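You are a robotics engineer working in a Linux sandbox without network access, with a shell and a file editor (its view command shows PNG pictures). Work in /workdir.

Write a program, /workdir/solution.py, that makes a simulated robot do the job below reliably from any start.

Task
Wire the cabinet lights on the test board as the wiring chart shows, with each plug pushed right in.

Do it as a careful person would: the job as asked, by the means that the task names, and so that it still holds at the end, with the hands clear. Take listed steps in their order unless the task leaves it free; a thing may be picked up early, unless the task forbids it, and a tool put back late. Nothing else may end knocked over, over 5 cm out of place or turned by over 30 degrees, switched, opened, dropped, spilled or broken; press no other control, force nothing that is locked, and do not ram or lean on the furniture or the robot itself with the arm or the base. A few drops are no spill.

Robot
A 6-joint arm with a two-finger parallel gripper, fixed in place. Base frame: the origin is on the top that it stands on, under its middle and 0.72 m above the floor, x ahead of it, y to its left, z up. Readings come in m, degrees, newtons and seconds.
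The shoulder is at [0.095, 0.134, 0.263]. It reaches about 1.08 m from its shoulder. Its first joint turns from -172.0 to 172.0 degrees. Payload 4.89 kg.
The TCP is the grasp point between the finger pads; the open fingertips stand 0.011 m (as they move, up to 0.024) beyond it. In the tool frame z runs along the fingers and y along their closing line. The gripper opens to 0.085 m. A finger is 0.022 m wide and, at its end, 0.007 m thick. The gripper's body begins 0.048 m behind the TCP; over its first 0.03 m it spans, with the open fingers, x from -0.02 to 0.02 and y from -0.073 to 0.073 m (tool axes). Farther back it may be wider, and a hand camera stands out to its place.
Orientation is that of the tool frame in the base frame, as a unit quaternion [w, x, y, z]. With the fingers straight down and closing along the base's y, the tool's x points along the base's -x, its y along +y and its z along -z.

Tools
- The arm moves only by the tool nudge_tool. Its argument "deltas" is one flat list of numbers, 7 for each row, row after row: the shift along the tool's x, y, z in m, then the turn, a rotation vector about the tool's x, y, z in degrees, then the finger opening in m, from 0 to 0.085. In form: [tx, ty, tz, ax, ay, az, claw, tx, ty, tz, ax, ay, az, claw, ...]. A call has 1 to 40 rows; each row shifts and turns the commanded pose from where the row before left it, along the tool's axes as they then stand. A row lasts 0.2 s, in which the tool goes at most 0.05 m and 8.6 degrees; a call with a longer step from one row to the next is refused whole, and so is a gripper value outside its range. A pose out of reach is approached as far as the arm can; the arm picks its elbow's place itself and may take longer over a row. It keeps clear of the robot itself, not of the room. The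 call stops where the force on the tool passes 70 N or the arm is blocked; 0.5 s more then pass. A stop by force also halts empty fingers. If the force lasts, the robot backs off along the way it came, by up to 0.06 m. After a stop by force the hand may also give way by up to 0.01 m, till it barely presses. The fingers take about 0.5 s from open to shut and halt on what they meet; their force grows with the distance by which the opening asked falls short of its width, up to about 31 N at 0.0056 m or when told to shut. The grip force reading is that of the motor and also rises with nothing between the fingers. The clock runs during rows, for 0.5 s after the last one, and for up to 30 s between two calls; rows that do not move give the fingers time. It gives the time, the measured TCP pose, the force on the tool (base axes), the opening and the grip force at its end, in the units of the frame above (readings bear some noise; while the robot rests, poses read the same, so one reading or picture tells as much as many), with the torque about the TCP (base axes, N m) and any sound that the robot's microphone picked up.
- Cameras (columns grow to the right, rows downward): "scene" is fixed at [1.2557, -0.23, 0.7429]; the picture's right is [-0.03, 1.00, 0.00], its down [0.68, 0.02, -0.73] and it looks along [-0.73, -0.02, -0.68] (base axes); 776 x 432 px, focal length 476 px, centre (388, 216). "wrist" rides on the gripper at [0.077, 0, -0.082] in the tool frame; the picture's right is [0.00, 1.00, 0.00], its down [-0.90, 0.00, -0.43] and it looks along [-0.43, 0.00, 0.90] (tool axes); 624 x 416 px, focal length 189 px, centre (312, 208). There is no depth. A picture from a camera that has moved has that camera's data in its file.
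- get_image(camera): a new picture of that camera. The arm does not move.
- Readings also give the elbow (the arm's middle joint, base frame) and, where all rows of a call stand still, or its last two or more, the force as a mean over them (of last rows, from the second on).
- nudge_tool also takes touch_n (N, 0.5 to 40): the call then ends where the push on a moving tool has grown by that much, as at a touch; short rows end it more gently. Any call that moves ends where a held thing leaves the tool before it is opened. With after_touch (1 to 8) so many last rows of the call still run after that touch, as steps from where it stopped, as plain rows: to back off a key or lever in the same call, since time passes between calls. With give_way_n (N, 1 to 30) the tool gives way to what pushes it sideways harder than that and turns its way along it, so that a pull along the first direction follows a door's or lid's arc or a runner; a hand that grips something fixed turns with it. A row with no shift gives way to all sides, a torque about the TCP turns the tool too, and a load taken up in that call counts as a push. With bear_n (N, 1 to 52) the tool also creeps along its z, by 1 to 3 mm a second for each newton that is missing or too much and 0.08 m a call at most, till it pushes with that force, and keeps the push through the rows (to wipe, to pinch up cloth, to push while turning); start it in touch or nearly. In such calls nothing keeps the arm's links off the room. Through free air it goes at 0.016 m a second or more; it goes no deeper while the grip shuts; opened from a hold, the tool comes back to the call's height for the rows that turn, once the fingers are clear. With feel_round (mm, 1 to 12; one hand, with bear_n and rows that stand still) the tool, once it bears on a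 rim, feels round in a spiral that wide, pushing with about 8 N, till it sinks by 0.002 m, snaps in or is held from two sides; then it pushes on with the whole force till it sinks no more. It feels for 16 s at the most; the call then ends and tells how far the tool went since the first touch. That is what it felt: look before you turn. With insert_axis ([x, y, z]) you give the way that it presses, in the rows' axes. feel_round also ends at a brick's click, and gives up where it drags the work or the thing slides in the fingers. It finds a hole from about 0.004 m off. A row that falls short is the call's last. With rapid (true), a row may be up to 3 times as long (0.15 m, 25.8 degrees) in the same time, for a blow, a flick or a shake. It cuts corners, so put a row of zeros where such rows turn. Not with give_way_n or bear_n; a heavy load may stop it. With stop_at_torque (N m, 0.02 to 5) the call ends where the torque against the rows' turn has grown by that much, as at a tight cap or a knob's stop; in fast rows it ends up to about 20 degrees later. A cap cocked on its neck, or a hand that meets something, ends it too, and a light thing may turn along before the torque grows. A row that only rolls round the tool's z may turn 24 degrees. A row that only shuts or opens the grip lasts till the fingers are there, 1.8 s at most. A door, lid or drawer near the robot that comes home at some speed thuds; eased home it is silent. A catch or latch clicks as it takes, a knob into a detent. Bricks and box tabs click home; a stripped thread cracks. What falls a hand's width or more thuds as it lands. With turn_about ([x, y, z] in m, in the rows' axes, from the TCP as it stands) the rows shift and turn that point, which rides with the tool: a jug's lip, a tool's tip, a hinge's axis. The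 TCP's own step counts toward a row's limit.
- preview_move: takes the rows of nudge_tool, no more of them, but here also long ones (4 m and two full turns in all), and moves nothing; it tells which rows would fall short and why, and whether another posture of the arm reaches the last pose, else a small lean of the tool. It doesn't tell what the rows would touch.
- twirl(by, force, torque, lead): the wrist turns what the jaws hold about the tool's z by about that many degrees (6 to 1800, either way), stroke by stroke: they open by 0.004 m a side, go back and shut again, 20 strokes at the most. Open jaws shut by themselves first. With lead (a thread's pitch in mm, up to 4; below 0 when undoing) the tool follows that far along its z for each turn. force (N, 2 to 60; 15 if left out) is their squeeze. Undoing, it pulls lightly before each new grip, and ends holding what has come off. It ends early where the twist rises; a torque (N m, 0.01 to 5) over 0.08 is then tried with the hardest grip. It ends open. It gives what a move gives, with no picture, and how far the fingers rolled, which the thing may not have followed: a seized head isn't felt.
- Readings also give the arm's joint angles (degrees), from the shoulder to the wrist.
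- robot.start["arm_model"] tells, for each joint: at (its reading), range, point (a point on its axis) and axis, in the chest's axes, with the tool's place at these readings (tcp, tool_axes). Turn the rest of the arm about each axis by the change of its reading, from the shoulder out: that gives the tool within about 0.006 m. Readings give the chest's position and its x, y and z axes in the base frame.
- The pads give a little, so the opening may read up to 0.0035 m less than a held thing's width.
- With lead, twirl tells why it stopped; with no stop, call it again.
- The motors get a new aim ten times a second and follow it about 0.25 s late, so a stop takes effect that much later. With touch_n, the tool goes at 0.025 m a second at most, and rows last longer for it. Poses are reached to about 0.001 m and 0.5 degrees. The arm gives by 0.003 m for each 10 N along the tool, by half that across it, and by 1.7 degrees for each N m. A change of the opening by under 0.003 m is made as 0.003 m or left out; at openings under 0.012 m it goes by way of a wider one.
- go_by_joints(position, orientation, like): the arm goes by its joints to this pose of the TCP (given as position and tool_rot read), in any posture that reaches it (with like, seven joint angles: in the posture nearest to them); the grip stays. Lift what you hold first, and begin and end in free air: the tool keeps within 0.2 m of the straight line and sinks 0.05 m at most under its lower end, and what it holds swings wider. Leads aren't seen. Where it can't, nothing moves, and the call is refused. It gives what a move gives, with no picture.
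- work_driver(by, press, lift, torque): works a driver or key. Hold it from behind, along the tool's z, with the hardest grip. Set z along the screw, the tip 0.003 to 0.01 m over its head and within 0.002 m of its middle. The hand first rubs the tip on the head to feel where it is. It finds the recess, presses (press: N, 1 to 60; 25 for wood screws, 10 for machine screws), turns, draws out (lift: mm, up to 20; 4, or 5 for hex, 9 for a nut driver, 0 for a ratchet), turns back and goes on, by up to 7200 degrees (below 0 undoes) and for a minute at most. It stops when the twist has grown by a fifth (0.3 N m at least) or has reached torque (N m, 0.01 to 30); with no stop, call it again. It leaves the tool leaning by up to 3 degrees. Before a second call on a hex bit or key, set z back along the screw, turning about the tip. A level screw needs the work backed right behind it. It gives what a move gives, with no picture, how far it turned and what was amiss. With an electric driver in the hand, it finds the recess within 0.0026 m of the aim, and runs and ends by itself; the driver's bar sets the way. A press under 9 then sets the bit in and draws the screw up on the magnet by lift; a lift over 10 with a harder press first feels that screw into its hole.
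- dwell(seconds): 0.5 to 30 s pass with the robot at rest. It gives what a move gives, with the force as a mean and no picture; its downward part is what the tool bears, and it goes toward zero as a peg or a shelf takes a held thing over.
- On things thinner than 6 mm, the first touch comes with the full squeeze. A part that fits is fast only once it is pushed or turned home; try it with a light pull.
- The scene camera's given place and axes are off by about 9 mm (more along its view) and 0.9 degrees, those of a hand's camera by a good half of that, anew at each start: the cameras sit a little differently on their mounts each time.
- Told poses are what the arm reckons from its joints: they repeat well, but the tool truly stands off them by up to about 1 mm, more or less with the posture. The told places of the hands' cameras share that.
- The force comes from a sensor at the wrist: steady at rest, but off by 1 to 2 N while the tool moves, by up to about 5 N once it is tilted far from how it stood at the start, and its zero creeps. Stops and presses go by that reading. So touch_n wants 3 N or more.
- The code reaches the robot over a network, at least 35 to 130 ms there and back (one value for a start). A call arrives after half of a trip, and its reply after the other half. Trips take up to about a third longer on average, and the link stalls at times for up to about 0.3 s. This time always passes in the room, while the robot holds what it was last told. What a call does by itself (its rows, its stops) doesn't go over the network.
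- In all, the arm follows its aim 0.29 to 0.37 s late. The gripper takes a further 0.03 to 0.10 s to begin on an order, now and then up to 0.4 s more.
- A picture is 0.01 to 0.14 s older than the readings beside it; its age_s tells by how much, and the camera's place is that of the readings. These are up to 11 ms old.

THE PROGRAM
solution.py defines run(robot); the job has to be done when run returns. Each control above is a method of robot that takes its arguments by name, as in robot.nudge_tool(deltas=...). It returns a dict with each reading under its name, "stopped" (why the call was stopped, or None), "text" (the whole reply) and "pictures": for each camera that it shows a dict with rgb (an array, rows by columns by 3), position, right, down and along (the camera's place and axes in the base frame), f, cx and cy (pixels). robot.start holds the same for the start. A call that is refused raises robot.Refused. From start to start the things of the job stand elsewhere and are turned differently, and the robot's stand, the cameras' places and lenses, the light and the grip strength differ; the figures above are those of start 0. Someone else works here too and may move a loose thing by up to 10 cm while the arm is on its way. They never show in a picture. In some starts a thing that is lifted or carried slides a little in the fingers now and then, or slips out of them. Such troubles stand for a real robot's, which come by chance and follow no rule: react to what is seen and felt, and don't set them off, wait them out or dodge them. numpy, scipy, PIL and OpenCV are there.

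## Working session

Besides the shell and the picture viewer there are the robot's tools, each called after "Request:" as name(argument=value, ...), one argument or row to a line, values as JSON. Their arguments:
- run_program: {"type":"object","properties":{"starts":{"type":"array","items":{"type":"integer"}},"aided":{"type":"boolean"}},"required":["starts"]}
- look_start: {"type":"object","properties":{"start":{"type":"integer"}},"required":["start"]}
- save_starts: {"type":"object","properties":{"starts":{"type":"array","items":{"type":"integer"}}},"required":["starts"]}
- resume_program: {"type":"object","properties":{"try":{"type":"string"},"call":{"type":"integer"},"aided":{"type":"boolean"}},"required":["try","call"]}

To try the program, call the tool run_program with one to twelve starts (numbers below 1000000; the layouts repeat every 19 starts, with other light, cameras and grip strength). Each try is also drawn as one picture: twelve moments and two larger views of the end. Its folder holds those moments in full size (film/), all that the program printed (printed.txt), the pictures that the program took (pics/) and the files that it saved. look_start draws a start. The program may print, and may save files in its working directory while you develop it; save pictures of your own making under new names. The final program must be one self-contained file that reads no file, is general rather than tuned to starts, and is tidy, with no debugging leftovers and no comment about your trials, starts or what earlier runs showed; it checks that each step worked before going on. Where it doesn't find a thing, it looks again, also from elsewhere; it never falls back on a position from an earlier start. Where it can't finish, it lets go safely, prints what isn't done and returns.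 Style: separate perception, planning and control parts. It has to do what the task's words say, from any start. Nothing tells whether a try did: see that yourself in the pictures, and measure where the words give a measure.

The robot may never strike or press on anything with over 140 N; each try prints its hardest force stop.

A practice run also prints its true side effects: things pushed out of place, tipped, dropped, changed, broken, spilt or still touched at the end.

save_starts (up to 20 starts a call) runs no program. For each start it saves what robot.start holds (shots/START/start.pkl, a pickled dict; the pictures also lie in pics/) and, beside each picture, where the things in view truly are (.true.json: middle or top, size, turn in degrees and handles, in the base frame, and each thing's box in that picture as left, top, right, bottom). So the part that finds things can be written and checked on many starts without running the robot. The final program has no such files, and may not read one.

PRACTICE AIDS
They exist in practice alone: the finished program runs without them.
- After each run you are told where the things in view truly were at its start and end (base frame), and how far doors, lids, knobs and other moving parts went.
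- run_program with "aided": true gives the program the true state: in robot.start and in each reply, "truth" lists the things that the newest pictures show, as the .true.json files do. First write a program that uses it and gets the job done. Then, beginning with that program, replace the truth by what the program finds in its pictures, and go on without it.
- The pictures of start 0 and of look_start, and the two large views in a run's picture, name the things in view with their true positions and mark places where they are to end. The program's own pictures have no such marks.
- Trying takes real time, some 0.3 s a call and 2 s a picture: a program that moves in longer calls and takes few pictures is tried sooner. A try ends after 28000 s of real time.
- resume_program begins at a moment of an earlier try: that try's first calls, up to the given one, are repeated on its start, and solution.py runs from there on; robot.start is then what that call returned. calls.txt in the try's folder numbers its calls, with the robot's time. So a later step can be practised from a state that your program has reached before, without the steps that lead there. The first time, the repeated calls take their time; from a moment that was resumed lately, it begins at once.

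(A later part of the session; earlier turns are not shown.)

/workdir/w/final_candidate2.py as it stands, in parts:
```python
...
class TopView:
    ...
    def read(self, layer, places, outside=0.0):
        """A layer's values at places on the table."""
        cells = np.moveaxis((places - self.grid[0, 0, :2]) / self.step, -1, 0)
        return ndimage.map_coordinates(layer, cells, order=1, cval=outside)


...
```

Request:
run_program(
  starts=[250,232,233,254,237,238,240,241,242,244],
)

```text
start 250: the program ran to its end; ended at 608 s after 397 calls; force stops 0; side effects: none; picture: runs/033_start250/film.png
truly, at the start (base frame, m): white lead middle [0.377, 0.125, 0.027]; white plug middle [0.313, 0.085, 0.011], turned 22.0 degrees; white plug middle [0.287, 0.101, 0.006], turned -43.0 degrees; white lead middle [0.44, 0.351, 0.004]; white plug middle [0.342, 0.33, 0.006], turned 88.0 degrees; white plug middle [0.359, 0.383, 0.006], turned 91.0 degrees; white lead middle [0.384, 0.329, 0.002]; white plug middle [0.291, 0.307, 0.006], turned 84.0 degrees; white plug middle [0.297, 0.367, 0.006], turned 84.0 degrees; black lead middle [0.405, 0.489, 0.002]; black plug middle [0.31, 0.488, 0.006], turned 72.0 degrees; black plug middle [0.329, 0.545, 0.006], turned 72.0 degrees; blue lead middle [0.43, 0.63, 0.002]; blue plug middle [0.343, 0.586, 0.006], turned 99.0 degrees; blue plug middle [0.334, 0.646, 0.006], turned 99.0 degrees; white lead middle [0.378, 0.759, 0.002]
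truly, at the end (base frame, m): white lead middle [0.325, 0.192, 0.02]; white plug middle [0.252, 0.139, 0.026], turned -17.0 degrees; white plug middle [0.252, 0.196, 0.027], turned -23.0 degrees; white lead middle [0.336, 0.404, 0.014]; white plug middle [0.252, 0.329, 0.026], turned 90.0 degrees; white plug middle [0.252, 0.478, 0.026], turned 90.0 degrees; white lead middle [0.341, 0.263, 0.013]; white plug middle [0.252, 0.234, 0.026], turned 90.0 degrees; white plug middle [0.252, 0.291, 0.026], turned 90.0 degrees; black lead middle [0.339, 0.458, 0.013]; black plug middle [0.252, 0.4, 0.026], turned 90.0 degrees; black plug middle [0.251, 0.516, 0.026], turned 90.0 degrees; blue lead middle [0.339, 0.609, 0.013]; blue plug middle [0.249, 0.554, 0.026], turned 90.0 degrees; blue plug middle [0.249, 0.665, 0.026], turned 90.0 degrees; white lead middle [0.337, 0.663, 0.016]
All leads are plugged in as the chart shows.

start 232: the program ran to its end; ended at 608 s after 398 calls; force stops 0; side effects: none; picture: runs/033_start232/film.png
truly, at the start (base frame, m): white lead middle [0.406, 0.136, 0.002]; white plug middle [0.311, 0.142, 0.006], turned 68.0 degrees; white plug middle [0.334, 0.197, 0.006], turned 68.0 degrees; white lead middle [0.343, 0.276, 0.002]; white plug middle [0.25, 0.255, 0.006], turned 85.0 degrees; white plug middle [0.256, 0.314, 0.006], turned 85.0 degrees; white lead middle [0.399, 0.405, 0.002]; white plug middle [0.311, 0.369, 0.006], turned 94.0 degrees; white plug middle [0.307, 0.428, 0.006], turned 94.0 degrees; black lead middle [0.375, 0.483, 0.002]; black plug middle [0.28, 0.473, 0.006], turned 77.0 degrees; black plug middle [0.294, 0.532, 0.006], turned 77.0 degrees; blue lead middle [0.372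, 0.579, 0.002]; blue plug middle [0.274, 0.584, 0.006], turned 69.0 degrees; blue plug middle [0.295, 0.64, 0.006], turned 69.0 degrees; white lead middle [0.363, 0.762, 0.002]
truly, at the end (base frame, m): white lead middle [0.292, 0.167, 0.014]; white plug middle [0.203, 0.139, 0.026], turned 90.0 degrees; white plug middle [0.203, 0.196, 0.027], turned 90.0 degrees; white lead middle [0.292, 0.263, 0.014]; white plug middle [0.203, 0.234, 0.026], turned 90.0 degrees; white plug middle [0.203, 0.291, 0.026], turned 90.0 degrees; white lead middle [0.284, 0.398, 0.017]; white plug middle [0.203, 0.329, 0.026], turned 90.0 degrees; white plug middle [0.203, 0.477, 0.026], turned 87.0 degrees; black lead middle [0.29, 0.457, 0.014]; black plug middle [0.203, 0.4, 0.026], turned 90.0 degrees; black plug middle [0.203, 0.516, 0.027], turned 90.0 degrees; blue lead middle [0.291, 0.609, 0.013]; blue plug middle [0.201, 0.554, 0.026], turned 90.0 degrees; blue plug middle [0.201, 0.665, 0.026], turned 90.0 degrees; white lead middle [0.288, 0.663, 0.015]
All leads are plugged in as the chart shows.

start 233: the program ran to its end; ended at 647 s after 408 calls; force stops 0; side effects: none; picture: runs/033_start233/film.png
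truly, at the start (base frame, m): white lead middle [0.398, 0.162, 0.003]; white plug middle [0.33, 0.094, 0.006], turned 119.0 degrees; white plug middle [0.305, 0.148, 0.006], turned 116.0 degrees; white lead middle [0.374, 0.24, 0.002]; white plug middle [0.281, 0.228, 0.006], turned 81.0 degrees; white plug middle [0.291, 0.287, 0.006], turned 78.0 degrees; white lead middle [0.337, 0.387, 0.002]; white plug middle [0.257, 0.336, 0.006], turned 104.0 degrees; white plug middle [0.243, 0.394, 0.006], turned 104.0 degrees; black lead middle [0.39, 0.487, 0.002]; black plug middle [0.302, 0.451, 0.006], turned 94.0 degrees; black plug middle [0.298, 0.511, 0.006], turned 94.0 degrees; blue lead middle [0.361, 0.643, 0.002]; blue plug middle [0.29, 0.577, 0.006], turned 115.0 degrees; blue plug middle [0.265, 0.631, 0.006], turned 115.0 degrees; white lead middle [0.321, 0.741, 0.002]
truly, at the end (base frame, m): white plug middle [0.203, 0.196, 0.026], turned 90.0 degrees; white plug middle [0.203, 0.234, 0.026], turned 90.0 degrees; white lead middle [0.288, 0.403, 0.015]; white plug middle [0.203, 0.478, 0.026], turned 90.0 degrees; black lead middle [0.285, 0.436, 0.015]; black plug middle [0.203, 0.516, 0.026], turned 89.0 degrees; blue lead middle [0.291, 0.609, 0.013]; blue plug middle [0.201, 0.554, 0.026], turned 90.0 degrees; blue plug middle [0.201, 0.665, 0.026], turned 90.0 degrees; white lead middle [0.288, 0.663, 0.015]; white plug middle [0.203, 0.592, 0.026], turned 90.0 degrees; white plug middle [0.203, 0.736, 0.026], turned 90.0 degrees; white lead middle [0.292, 0.802, 0.014]; white plug middle [0.203, 0.774, 0.026], turned 90.0 degrees; white plug middle [0.203, 0.831, 0.026], turned 90.0 degrees
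All leads are plugged in as the chart shows.

start 254: the program ran to its end; ended at 662 s after 449 calls; force stops 0; side effects: none; picture: runs/033_start254/film.png
truly, at the start (base frame, m): white lead middle [0.462, 0.179, 0.002]; white plug middle [0.367, 0.173, 0.006], turned 75.0 degrees; white plug middle [0.383, 0.231, 0.006], turned 75.0 degrees; white lead middle [0.486, 0.431, 0.003]; white plug middle [0.415, 0.369, 0.007], turned 112.0 degrees; white plug middle [0.391, 0.424, 0.006], turned 112.0 degrees; white lead middle [0.393, 0.37, 0.002]; white plug middle [0.301, 0.349, 0.006], turned 84.0 degrees; white plug middle [0.307, 0.409, 0.006], turned 84.0 degrees; black lead middle [0.426, 0.494, 0.002]; black plug middle [0.331, 0.493, 0.006], turned 72.0 degrees; black plug middle [0.349, 0.55, 0.006], turned 72.0 degrees; blue lead middle [0.399, 0.732, 0.002]; blue plug middle [0.341, 0.657, 0.006], turned 119.0 degrees; blue plug middle [0.303, 0.705, 0.006], turned 125.0 degrees; white lead middle [0.424, 0.752, 0.004]
truly, at the end (base frame, m): white lead middle [0.342, 0.218, 0.014]; white plug middle [0.253, 0.189, 0.027], turned 90.0 degrees; white plug middle [0.253, 0.246, 0.026], turned 90.0 degrees; white lead middle [0.338, 0.455, 0.015]; white plug middle [0.253, 0.379, 0.027], turned 90.0 degrees; white plug middle [0.253, 0.528, 0.026], turned 90.0 degrees; white lead middle [0.342, 0.318, 0.013]; white plug middle [0.253, 0.284, 0.026], turned 90.0 degrees; white plug middle [0.253, 0.341, 0.026], turned 92.0 degrees; black lead middle [0.34, 0.508, 0.013]; black plug middle [0.253, 0.45, 0.026], turned 90.0 degrees; black plug middle [0.253, 0.566, 0.026], turned 90.0 degrees; blue lead middle [0.341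, 0.659, 0.013]; blue plug middle [0.251, 0.604, 0.026], turned 90.0 degrees; blue plug middle [0.251, 0.715, 0.026], turned 90.0 degrees; white lead middle [0.338, 0.713, 0.016]
All leads are plugged in as the chart shows.

start 237: the program ran to its end; ended at 600 s after 408 calls; force stops 0; side effects: none; picture: runs/033_start237/film.png
truly, at the start (base frame, m): white lead middle [0.343, 0.188, 0.002]; white plug middle [0.269, 0.128, 0.006], turned 111.0 degrees; white plug middle [0.248, 0.184, 0.006], turned 111.0 degrees; white lead middle [0.35, 0.299, 0.002]; white plug middle [0.255, 0.307, 0.006], turned 67.0 degrees; white plug middle [0.279, 0.362, 0.006], turned 67.0 degrees; white lead middle [0.398, 0.433, 0.002]; white plug middle [0.303, 0.421, 0.006], turned 79.0 degrees; white plug middle [0.315, 0.48, 0.006], turned 79.0 degrees; black lead middle [0.368, 0.552, 0.002]; black plug middle [0.28, 0.516, 0.006], turned 93.0 degrees; black plug middle [0.277, 0.576, 0.006], turned 93.0 degrees; blue lead middle [0.407, 0.65, 0.002]; blue plug middle [0.31, 0.638, 0.006], turned 79.0 degrees; blue plug middle [0.322, 0.697, 0.006], turned 79.0 degrees; white lead middle [0.35, 0.754, 0.002]
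truly, at the end (base frame, m): white lead middle [0.292, 0.218, 0.014]; white plug middle [0.203, 0.189, 0.027], turned 90.0 degrees; white plug middle [0.203, 0.246, 0.026], turned 90.0 degrees; white lead middle [0.292, 0.312, 0.014]; white plug middle [0.203, 0.284, 0.026], turned 90.0 degrees; white plug middle [0.203, 0.341, 0.026], turned 90.0 degrees; white lead middle [0.288, 0.453, 0.015]; white plug middle [0.203, 0.379, 0.026], turned 90.0 degrees; white plug middle [0.203, 0.528, 0.026], turned 90.0 degrees; black lead middle [0.291, 0.506, 0.013]; black plug middle [0.203, 0.45, 0.026], turned 90.0 degrees; black plug middle [0.203, 0.566, 0.026], turned 90.0 degrees; blue lead middle [0.291, 0.659, 0.013]; blue plug middle [0.201, 0.604, 0.026], turned 90.0 degrees; blue plug middle [0.201, 0.715, 0.026], turned 90.0 degrees; white lead middle [0.288, 0.713, 0.015]
All leads are plugged in as the chart shows.

start 238: the program ran to its end; ended at 639 s after 416 calls; force stops 0; side effects: none; picture: runs/033_start238/film.png
truly, at the start (base frame, m): white lead middle [0.34, 0.212, 0.002]; white plug middle [0.251, 0.181, 0.006], turned 92.0 degrees; white plug middle [0.249, 0.241, 0.006], turned 91.0 degrees; white lead middle [0.363, 0.296, 0.003]; white plug middle [0.267, 0.301, 0.006], turned 69.0 degrees; white plug middle [0.291, 0.356, 0.006], turned 68.0 degrees; white lead middle [0.288, 0.383, 0.002]; white plug middle [0.194, 0.398, 0.006], turned 63.0 degrees; white plug middle [0.222, 0.451, 0.006], turned 63.0 degrees; black lead middle [0.326, 0.606, 0.002]; black plug middle [0.265, 0.534, 0.006], turned 121.0 degrees; black plug middle [0.234, 0.585, 0.006], turned 121.0 degrees; blue lead middle [0.346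, 0.7, 0.002]; blue plug middle [0.263, 0.649, 0.006], turned 103.0 degrees; blue plug middle [0.249, 0.708, 0.006], turned 103.0 degrees; white lead middle [0.29, 0.822, 0.002]
truly, at the end (base frame, m): white lead middle [0.242, 0.218, 0.014]; white lead middle [0.242, 0.308, 0.014]; white plug middle [0.153, 0.284, 0.026], turned 90.0 degrees; white plug middle [0.153, 0.341, 0.027], turned 90.0 degrees; white lead middle [0.237, 0.448, 0.013]; white plug middle [0.153, 0.379, 0.026], turned 90.0 degrees; white plug middle [0.153, 0.528, 0.026], turned 89.0 degrees; black lead middle [0.24, 0.508, 0.013]; black plug middle [0.153, 0.45, 0.026], turned 90.0 degrees; black plug middle [0.153, 0.566, 0.026], turned 90.0 degrees; blue lead middle [0.241, 0.659, 0.013]; blue plug middle [0.151, 0.604, 0.026], turned 90.0 degrees; blue plug middle [0.151, 0.715, 0.026], turned 90.0 degrees; white lead middle [0.238, 0.713, 0.015]; white plug middle [0.153, 0.642, 0.026], turned 90.0 degrees; white plug middle [0.153, 0.786, 0.026], turned 90.0 degrees
All leads are plugged in as the chart shows.

start 240: the program ran to its end; ended at 702 s after 460 calls; force stops 0; side effects: none; picture: runs/033_start240/film.png
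truly, at the start (base frame, m): white lead middle [0.285, 0.23, 0.002]; white plug middle [0.199, 0.191, 0.006], turned 96.0 degrees; white plug middle [0.193, 0.25, 0.006], turned 96.0 degrees; white lead middle [0.374, 0.374, 0.002]; white plug middle [0.304, 0.309, 0.006], turned 114.0 degrees; white plug middle [0.279, 0.364, 0.006], turned 114.0 degrees; white lead middle [0.343, 0.472, 0.003]; white plug middle [0.264, 0.42, 0.006], turned 107.0 degrees; white plug middle [0.248, 0.477, 0.007], turned 103.0 degrees; black lead middle [0.33, 0.521, 0.003]; black plug middle [0.234, 0.537, 0.006], turned 65.0 degrees; black plug middle [0.266, 0.588, 0.006], turned 62.0 degrees; blue lead middle [0.284, 0.652, 0.002]; blue plug middle [0.193, 0.616, 0.006], turned 94.0 degrees; blue plug middle [0.19, 0.677, 0.006], turned 93.0 degrees; white lead middle [0.366, 0.7, 0.003]
truly, at the end (base frame, m): white lead middle [0.242, 0.217, 0.014]; white plug middle [0.153, 0.189, 0.026], turned 90.0 degrees; white plug middle [0.153, 0.246, 0.026], turned 90.0 degrees; white lead middle [0.242, 0.312, 0.013]; white plug middle [0.153, 0.284, 0.026], turned 90.0 degrees; white plug middle [0.153, 0.341, 0.026], turned 90.0 degrees; white lead middle [0.237, 0.453, 0.013]; white plug middle [0.153, 0.379, 0.026], turned 90.0 degrees; white plug middle [0.153, 0.528, 0.026], turned 90.0 degrees; black lead middle [0.24, 0.508, 0.014]; black plug middle [0.153, 0.45, 0.027], turned 90.0 degrees; black plug middle [0.153, 0.566, 0.026], turned 90.0 degrees; blue lead middle [0.241, 0.665, 0.013]; blue plug middle [0.151, 0.604, 0.026], turned 90.0 degrees; blue plug middle [0.151, 0.715, 0.026], turned 90.0 degrees; white lead middle [0.238, 0.715, 0.015]
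All leads are plugged in as the chart shows.

start 241: the program ran to its end; ended at 675 s after 445 calls; force stops 0; side effects: none; picture: runs/033_start241/film.png
truly, at the start (base frame, m): white lead middle [0.348, 0.127, 0.002]; white plug middle [0.253, 0.129, 0.006], turned 70.0 degrees; white plug middle [0.273, 0.186, 0.006], turned 70.0 degrees; white lead middle [0.423, 0.293, 0.002]; white plug middle [0.346, 0.237, 0.006], turned 108.0 degrees; white plug middle [0.328, 0.294, 0.006], turned 108.0 degrees; white lead middle [0.343, 0.371, 0.002]; white plug middle [0.252, 0.345, 0.006], turned 87.0 degrees; white plug middle [0.255, 0.405, 0.006], turned 87.0 degrees; black lead middle [0.372, 0.503, 0.002]; black plug middle [0.294, 0.448, 0.006], turned 106.0 degrees; black plug middle [0.277, 0.506, 0.006], turned 106.0 degrees; blue lead middle [0.355, 0.664, 0.002]; blue plug middle [0.28, 0.602, 0.006], turned 111.0 degrees; blue plug middle [0.258, 0.658, 0.006], turned 111.0 degrees; white lead middle [0.43, 0.755, 0.003]
truly, at the end (base frame, m): white lead middle [0.292, 0.168, 0.015]; white plug middle [0.203, 0.139, 0.027], turned 90.0 degrees; white plug middle [0.203, 0.196, 0.027], turned 90.0 degrees; white lead middle [0.292, 0.262, 0.014]; white plug middle [0.203, 0.234, 0.026], turned 90.0 degrees; white plug middle [0.203, 0.291, 0.026], turned 90.0 degrees; white lead middle [0.288, 0.403, 0.015]; white plug middle [0.203, 0.329, 0.026], turned 90.0 degrees; white plug middle [0.203, 0.478, 0.026], turned 90.0 degrees; black lead middle [0.29, 0.458, 0.013]; black plug middle [0.203, 0.4, 0.026], turned 90.0 degrees; black plug middle [0.203, 0.516, 0.026], turned 90.0 degrees; blue lead middle [0.291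, 0.611, 0.013]; blue plug middle [0.201, 0.554, 0.026], turned 91.0 degrees; blue plug middle [0.201, 0.665, 0.026], turned 90.0 degrees; white lead middle [0.288, 0.665, 0.015]
All leads are plugged in as the chart shows.

start 242: the program ran to its end; ended at 566 s after 388 calls; force stops 0; side effects: none; picture: runs/033_start242/film.png
truly, at the start (base frame, m): white lead middle [0.356, 0.128, 0.002]; white plug middle [0.263, 0.151, 0.006], turned 58.0 degrees; white plug middle [0.295, 0.202, 0.006], turned 58.0 degrees; white lead middle [0.349, 0.268, 0.002]; white plug middle [0.254, 0.268, 0.006], turned 71.0 degrees; white plug middle [0.273, 0.325, 0.006], turned 71.0 degrees; white lead middle [0.35, 0.379, 0.002]; white plug middle [0.255, 0.389, 0.006], turned 66.0 degrees; white plug middle [0.28, 0.443, 0.006], turned 66.0 degrees; black lead middle [0.393, 0.546, 0.002]; black plug middle [0.299, 0.528, 0.006], turned 82.0 degrees; black plug middle [0.308, 0.588, 0.006], turned 82.0 degrees; blue lead middle [0.332, 0.626, 0.002]; blue plug middle [0.234, 0.617, 0.006], turned 75.0 degrees; blue plug middle [0.249, 0.675, 0.006], turned 75.0 degrees; white lead middle [0.323, 0.806, 0.002]
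truly, at the end (base frame, m): white lead middle [0.292, 0.218, 0.014]; white plug middle [0.203, 0.189, 0.026], turned 90.0 degrees; white plug middle [0.203, 0.246, 0.026], turned 90.0 degrees; white lead middle [0.292, 0.313, 0.014]; white plug middle [0.203, 0.284, 0.026], turned 90.0 degrees; white plug middle [0.203, 0.341, 0.026], turned 90.0 degrees; white lead middle [0.288, 0.453, 0.015]; white plug middle [0.203, 0.379, 0.026], turned 90.0 degrees; white plug middle [0.203, 0.528, 0.026], turned 90.0 degrees; black lead middle [0.29, 0.508, 0.013]; black plug middle [0.203, 0.45, 0.026], turned 90.0 degrees; black plug middle [0.203, 0.566, 0.026], turned 90.0 degrees; blue lead middle [0.291, 0.662, 0.013]; blue plug middle [0.201, 0.604, 0.026], turned 90.0 degrees; blue plug middle [0.201, 0.715, 0.026], turned 90.0 degrees; white lead middle [0.288, 0.713, 0.015]
All leads are plugged in as the chart shows.

start 244: the program ran to its end; ended at 581 s after 394 calls; force stops 0; side effects: none; picture: runs/033_start244/film.png
truly, at the start (base frame, m): white lead middle [0.387, 0.135, 0.002]; white plug middle [0.296, 0.107, 0.006], turned 89.0 degrees; white plug middle [0.297, 0.167, 0.006], turned 89.0 degrees; white lead middle [0.418, 0.27, 0.002]; white plug middle [0.316, 0.28, 0.006], turned 72.0 degrees; white plug middle [0.358, 0.337, 0.006], turned 64.0 degrees; white lead middle [0.451, 0.372, 0.002]; white plug middle [0.357, 0.382, 0.006], turned 66.0 degrees; white plug middle [0.381, 0.437, 0.006], turned 66.0 degrees; black lead middle [0.36, 0.453, 0.003]; black plug middle [0.288, 0.39, 0.006], turned 74.0 degrees; black plug middle [0.305, 0.447, 0.006], turned 74.0 degrees; blue lead middle [0.382,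 0.613, 0.002]; blue plug middle [0.285, 0.61, 0.006], turned 73.0 degrees; blue plug middle [0.302, 0.668, 0.006], turned 73.0 degrees; white lead middle [0.477, 0.729, 0.002]
truly, at the end (base frame, m): white lead middle [0.342, 0.168, 0.014]; white plug middle [0.253, 0.139, 0.027], turned 90.0 degrees; white plug middle [0.253, 0.196, 0.026], turned 90.0 degrees; white lead middle [0.342, 0.262, 0.014]; white plug middle [0.253, 0.234, 0.026], turned 90.0 degrees; white plug middle [0.253, 0.291, 0.026], turned 90.0 degrees; white lead middle [0.317, 0.435, 0.022]; white plug middle [0.253, 0.329, 0.026], turned 91.0 degrees; white plug middle [0.253, 0.478, 0.026], turned 90.0 degrees; black lead middle [0.328, 0.486, 0.014]; black plug middle [0.253, 0.4, 0.027], turned 90.0 degrees; black plug middle [0.253, 0.516, 0.027], turned 90.0 degrees; blue lead middle [0.341, 0.609, 0.013]; blue plug middle [0.251, 0.554, 0.026], turned 90.0 degrees; blue plug middle [0.251, 0.665, 0.026], turned 90.0 degrees; white lead middle [0.338, 0.663, 0.015]
All leads are plugged in as the chart shows.
```

```bash
cd /workdir && python3 w/ver.py runs/033_start250 runs/033_start232 runs/033_start233 runs/033_start254 runs/033_start237 && cp w/a.png w/a1.png && python3 w/ver.py runs/033_start238 runs/033_start240 runs/033_start241 runs/033_start242 runs/033_start244 && cp w/a.png w/a2.png; python3 w/yaw2.py runs/033_start*; for r in runs/032_start* runs/033_start*; do echo $r $(grep -ci "thud" $r/calls.txt $r/printed.txt | tr '\n' ' '); done | head -30; head -5 runs/033_start244/calls.txt
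```

```text
runs/033_start250 gap views 28 close 28 glances 17 gaps mm 0.1 -0.0 -0.0 0.2 -0.2 0.0 -0.1 -0.0 -0.4 -0.0 0.2 0.1 0.1 -0.0
runs/033_start232 gap views 28 close 28 glances 21 gaps mm 0.2 -0.2 -0.1 -0.2 -0.1 -0.3 -0.2 0.0 -0.0 -0.0 0.2 0.3 0.0 0.2
runs/033_start233 gap views 28 close 30 glances 18 gaps mm 0.5 0.2 0.2 -0.0 0.1 0.6 -0.2 0.2 0.0 -0.2 0.3 -0.3 -0.7 -0.3
runs/033_start254 gap views 28 close 34 glances 20 gaps mm -0.3 -0.6 -0.4 -0.3 -0.2 -0.2 -0.1 0.1 0.0 -0.1 -0.2 -0.2 -0.1 0.1
runs/033_start237 gap views 28 close 30 glances 18 gaps mm 0.1 -0.1 0.0 -0.4 -0.2 0.2 -0.1 0.1 0.1 -0.3 -0.3 -0.6 -0.2 -0.2
runs/033_start238 gap views 28 close 30 glances 22 gaps mm 0.1 -0.1 -0.1 -0.3 -0.3 -0.0 -0.6 0.0 -0.0 -0.4 -0.1 -0.2 -0.2 -0.2
runs/033_start240 gap views 28 close 36 glances 21 gaps mm 0.3 0.0 -0.3 0.0 -0.1 0.6 -0.1 -0.1 0.1 -0.1 0.3 -0.2 -0.3 -0.5
runs/033_start241 gap views 28 close 34 glances 20 gaps mm 0.2 0.2 0.0 -0.1 -0.1 0.2 -0.1 -0.2 -0.2 -0.2 -0.0 -0.1 -0.1 -0.2
runs/033_start242 gap views 28 close 28 glances 17 gaps mm 0.4 0.3 0.5 -0.1 -0.1 0.3 -0.3 0.1 -0.0 -0.0 0.3 -0.0 -0.2 -0.1
runs/033_start244 gap views 28 close 28 glances 17 gaps mm -0.3 -0.2 -0.2 0.1 -0.1 0.4 -0.5 0.3 0.7 -0.0 0.2 -0.2 -0.3 -0.3
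runs/033_start232 DIMMER sink ['call 336 yaw -0.2 y -0.1 gap -0.0', 'call 430 yaw -3.3 y -1.1 gap -0.2']
runs/033_start238 DIMMER sink ['call 310 yaw -0.4 y -0.1 gap -0.1', 'call 449 yaw -1.9 y -0.5 gap -0.6']
runs/033_start244 DIMMER power ['call 383 yaw 0.6 y -0.1 gap 0.2', 'call 428 yaw -2.1 y 0.0 gap 0.3']
runs/032_start228 runs/032_start228/calls.txt:0 runs/032_start228/printed.txt:0
runs/032_start229 runs/032_start229/calls.txt:0 runs/032_start229/printed.txt:0
runs/032_start230 runs/032_start230/calls.txt:0 runs/032_start230/printed.txt:0
runs/032_start234 runs/032_start234/calls.txt:0 runs/032_start234/printed.txt:0
runs/032_start236 runs/032_start236/calls.txt:0 runs/032_start236/printed.txt:0
runs/032_start239 runs/032_start239/calls.txt:0 runs/032_start239/printed.txt:0
runs/032_start243 runs/032_start243/calls.txt:0 runs/032_start243/printed.txt:0
runs/032_start245 runs/032_start245/calls.txt:0 runs/032_start245/printed.txt:0
runs/032_start246 runs/032_start246/calls.txt:0 runs/032_start246/printed.txt:0
runs/033_start232 runs/033_start232/calls.txt:0 runs/033_start232/printed.txt:0
runs/033_start233 runs/033_start233/calls.txt:0 runs/033_start233/printed.txt:0
runs/033_start237 runs/033_start237/calls.txt:0 runs/033_start237/printed.txt:0
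runs/033_start238 runs/033_start238/calls.txt:0 runs/033_start238/printed.txt:0
runs/033_start240 runs/033_start240/calls.txt:0 runs/033_start240/printed.txt:0
runs/033_start241 runs/033_start241/calls.txt:0 runs/033_start241/printed.txt:0
runs/033_start242 runs/033_start242/calls.txt:0 runs/033_start242/printed.txt:0
runs/033_start244 runs/033_start244/calls.txt:0 runs/033_start244/printed.txt:0
runs/033_start250 runs/033_start250/calls.txt:0 runs/033_start250/printed.txt:0
runs/033_start254 runs/033_start254/calls.txt:0 runs/033_start254/printed.txt:0
1 1.1 s nudge_tool
2 6.8 s nudge_tool
3 6.8 s get_image
4 12.2 s nudge_tool
5 12.2 s get_image
```

View /workdir/w/a1.png

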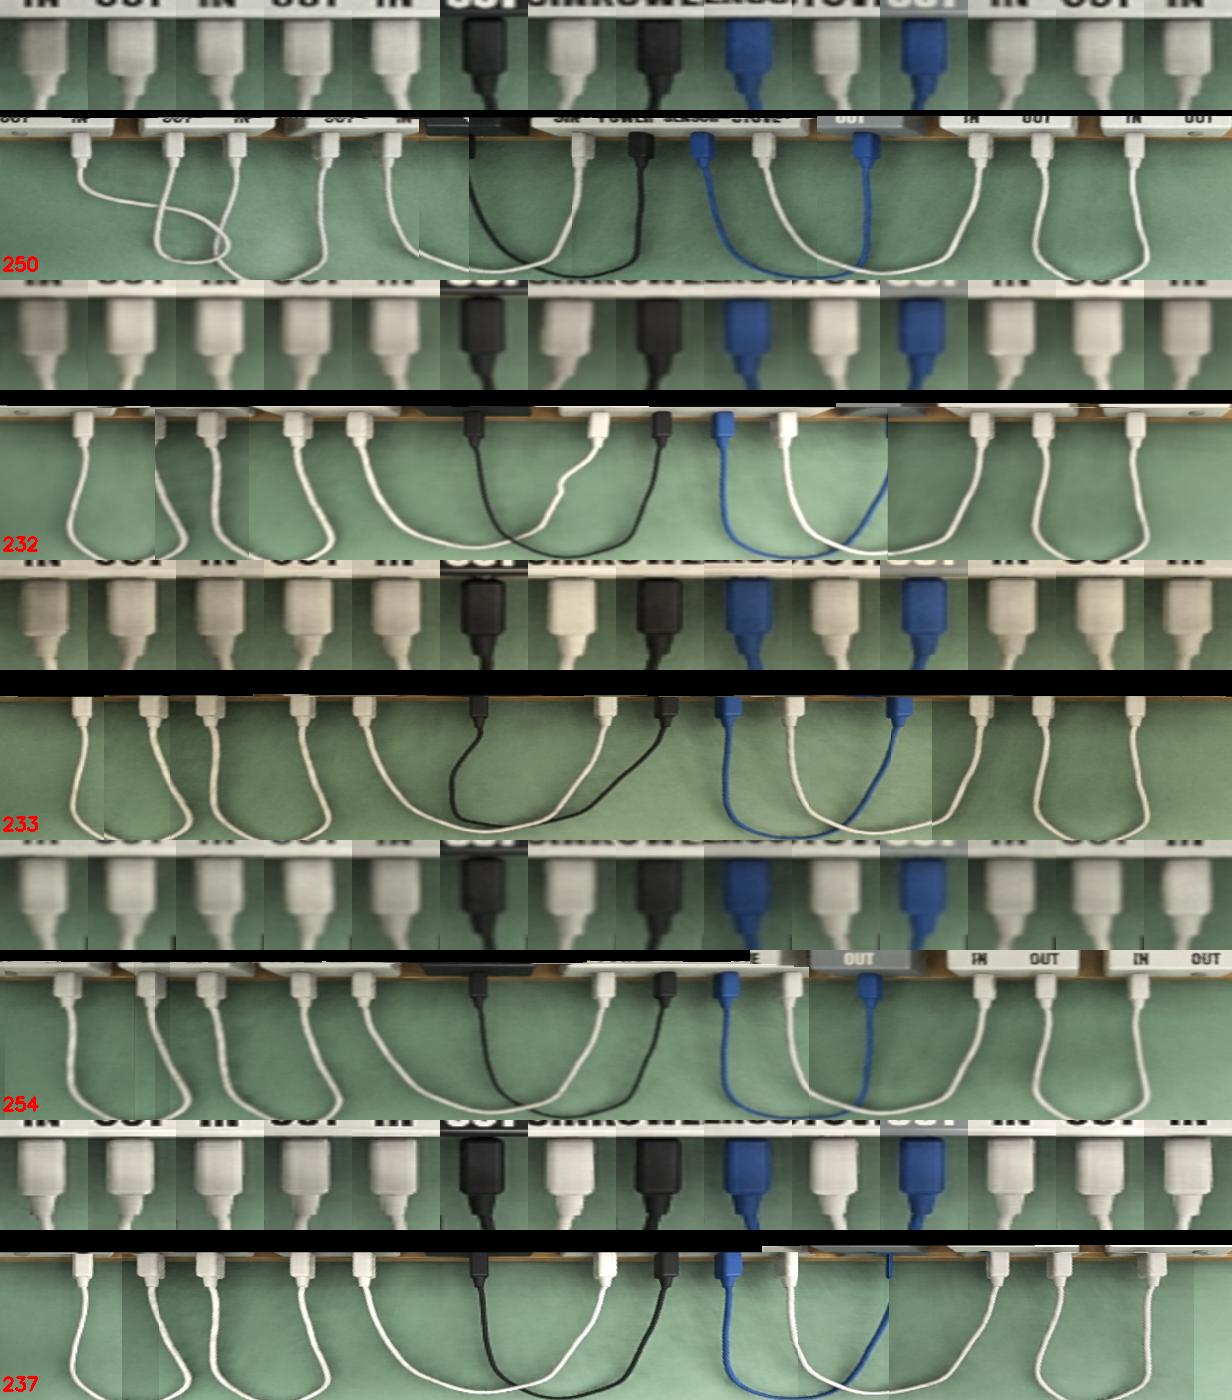

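View /workdir/w/a2.png

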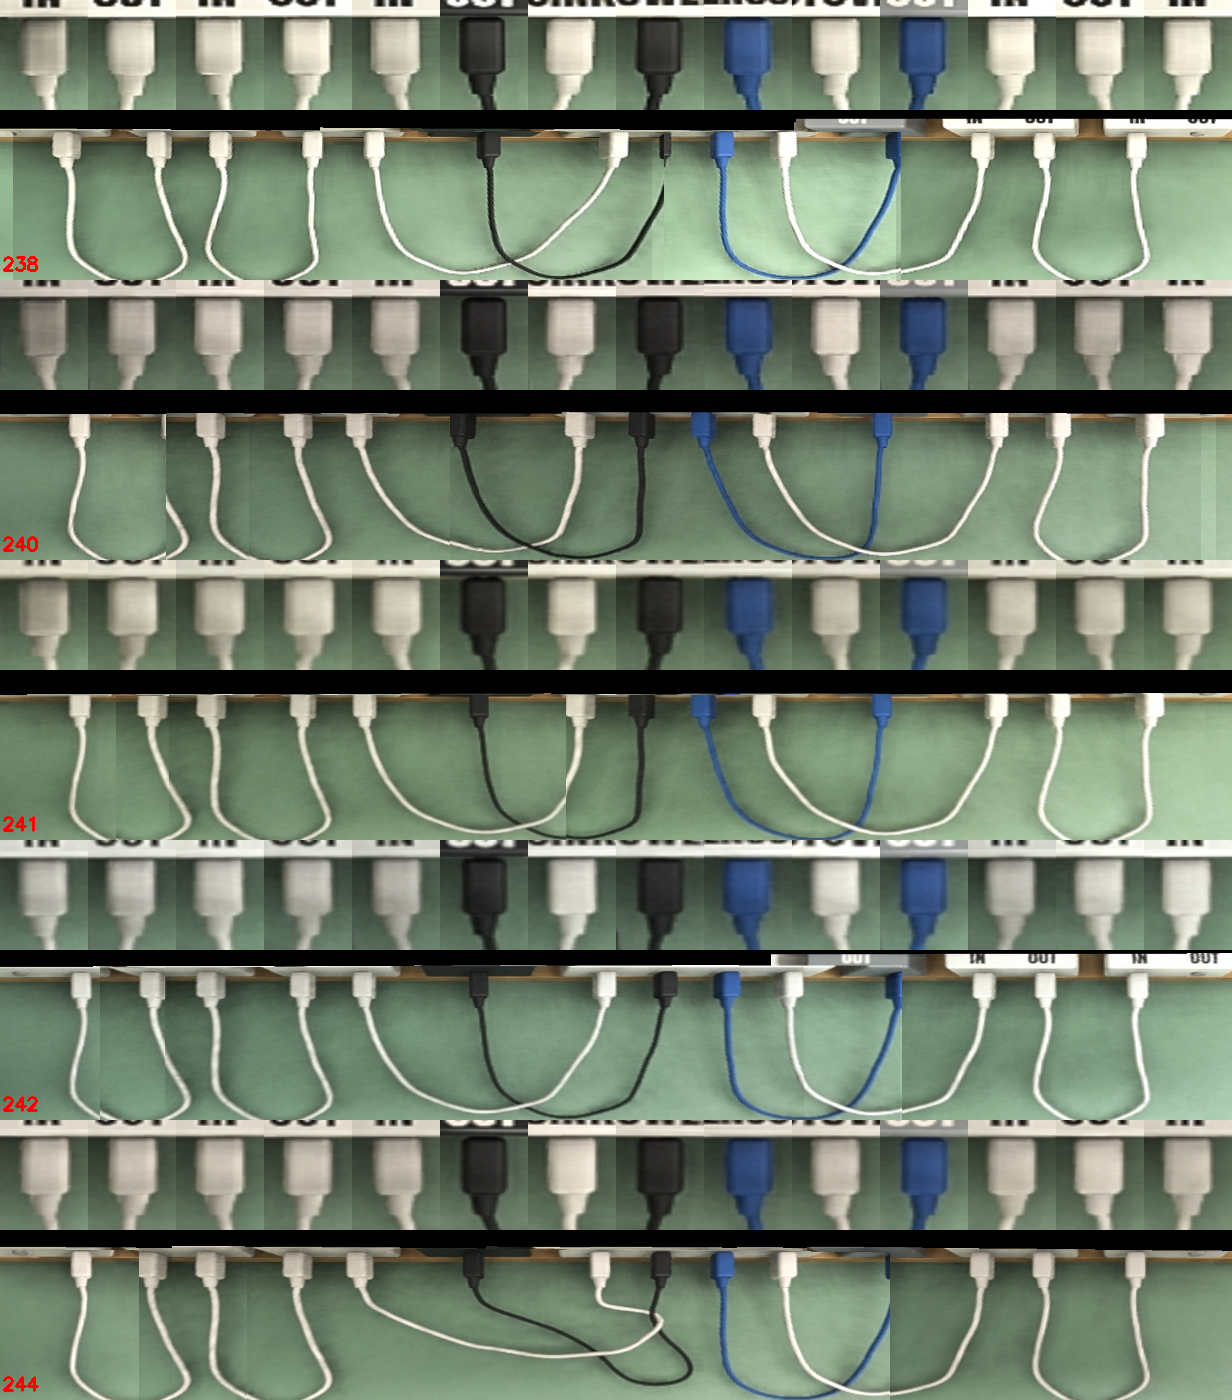

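```bash
cd /workdir && python3 w/seq.py runs/033_start232 330 425; for r in runs/032_start* runs/033_start*; do echo -n "$r: "; python3 w/seq.py $r | grep -o "C" | wc -l >/dev/null; python3 w/seq.py $r | tr ' ' '\n' | grep -cx C; done; python3 w/seq.py runs/033_start232 330 425 >/dev/null
```

```text
g17 g19 g22 C [B in] g51 C [A out] g81 C [C in] g112 C [B out] g140 C [DIMMER sensor] g169 g171 g174 g176 g178 C [MOTION SENSOR out] g207 C [DIMMER stove] g233 C [D in] g259 C [D out] g285 C [E in] g312 C [DIMMER sink] g338 C [A in] g364 C [POWER SUPPLY out] g391 C [DIMMER power] g416
runs/032_start228: 22
runs/032_start229: 16
runs/032_start230: 14
runs/032_start234: 16
runs/032_start236: 16
runs/032_start239: 20
runs/032_start243: 16
runs/032_start245: 19
runs/032_start246: 17
runs/033_start232: 14
runs/033_start233: 15
runs/033_start237: 15
runs/033_start238: 15
runs/033_start240: 18
runs/033_start241: 17
runs/033_start242: 14
runs/033_start244: 14
runs/033_start250: 14
runs/033_start254: 17
```

View /workdir/w/a.png

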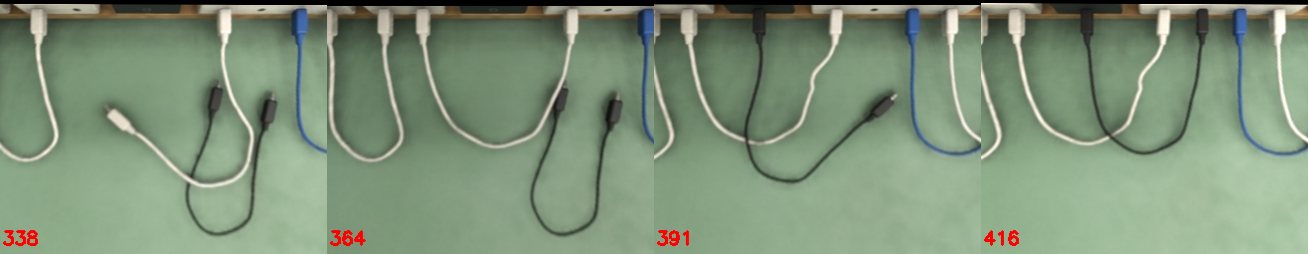

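View /workdir/runs/033_start232/film.png

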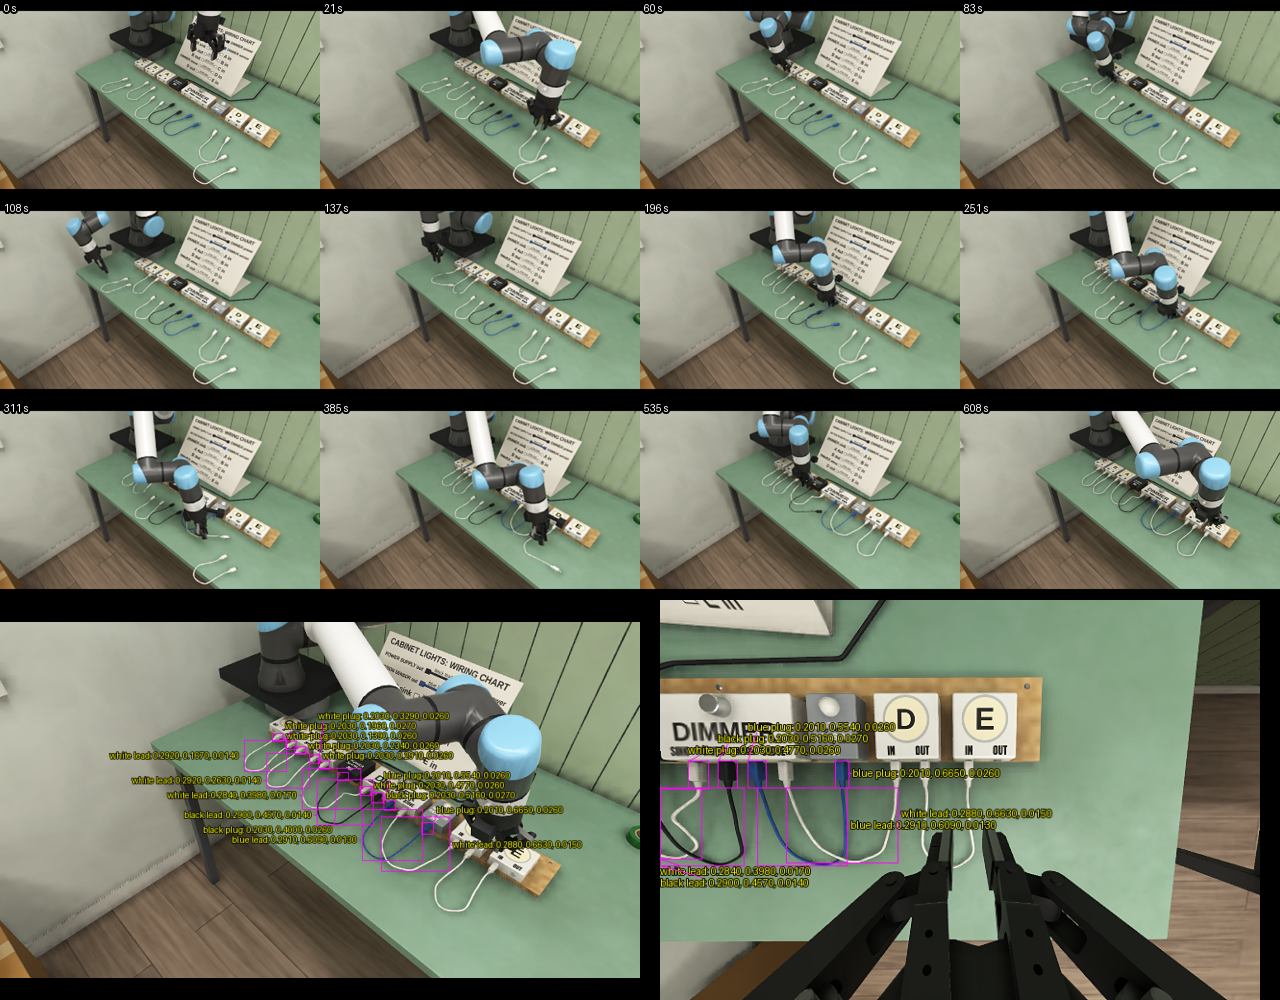

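```bash
cd /workdir && cmp solution.py w/final_candidate2.py && echo "same as tested build" && python3 -m py_compile solution.py && awk 'length>110' solution.py | wc -l && grep -nE "DBG|dbg|open\(|pickle|truth|imread|imwrite|TODO" solution.py; grep -n "print(" solution.py; grep -n "^ *#" solution.py | grep -v "=====" ; python3 - <<'E'
import ast,re
src=open('/workdir/solution.py').read(); t=ast.parse(src)
names=set()
for n in ast.walk(t):
    if isinstance(n,(ast.FunctionDef,ast.ClassDef)): names.add(n.name)
    if isinstance(n,(ast.Import,ast.ImportFrom)): names|={(a.asname or a.name) for a in n.names}
for n in t.body:
    if isinstance(n,ast.Assign):
        names|={x.id for tg in n.targets for x in ast.walk(tg) if isinstance(x,ast.Name)}
print('unused:',[n for n in names if len(re.findall(r'\b'+n+r'\b',src))<2 and n!='run'])
E
```

```text
same as tested build
0
1565:            print("The test board was not found.")
1567:        print("The robot refused a move:", refusal)
1571:    print("Not done: " + "; ".join(undone) if undone else "All leads are plugged in as the chart shows.")
22:# Job data
44:# Middle, width and brightness of each module's top: C, B, A, supply, dimmer, sensor, D, E.
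54:# How far from the socket a seated plug's body is seen to end, and the leeway on that.
135:# Perception: cameras and the board
355:# Perception: plugs and cords
762:# Planning
1008:# Control: the arm
1150:# Control: handling plugs
1330:# The job
unused: ['__post_init__']
```

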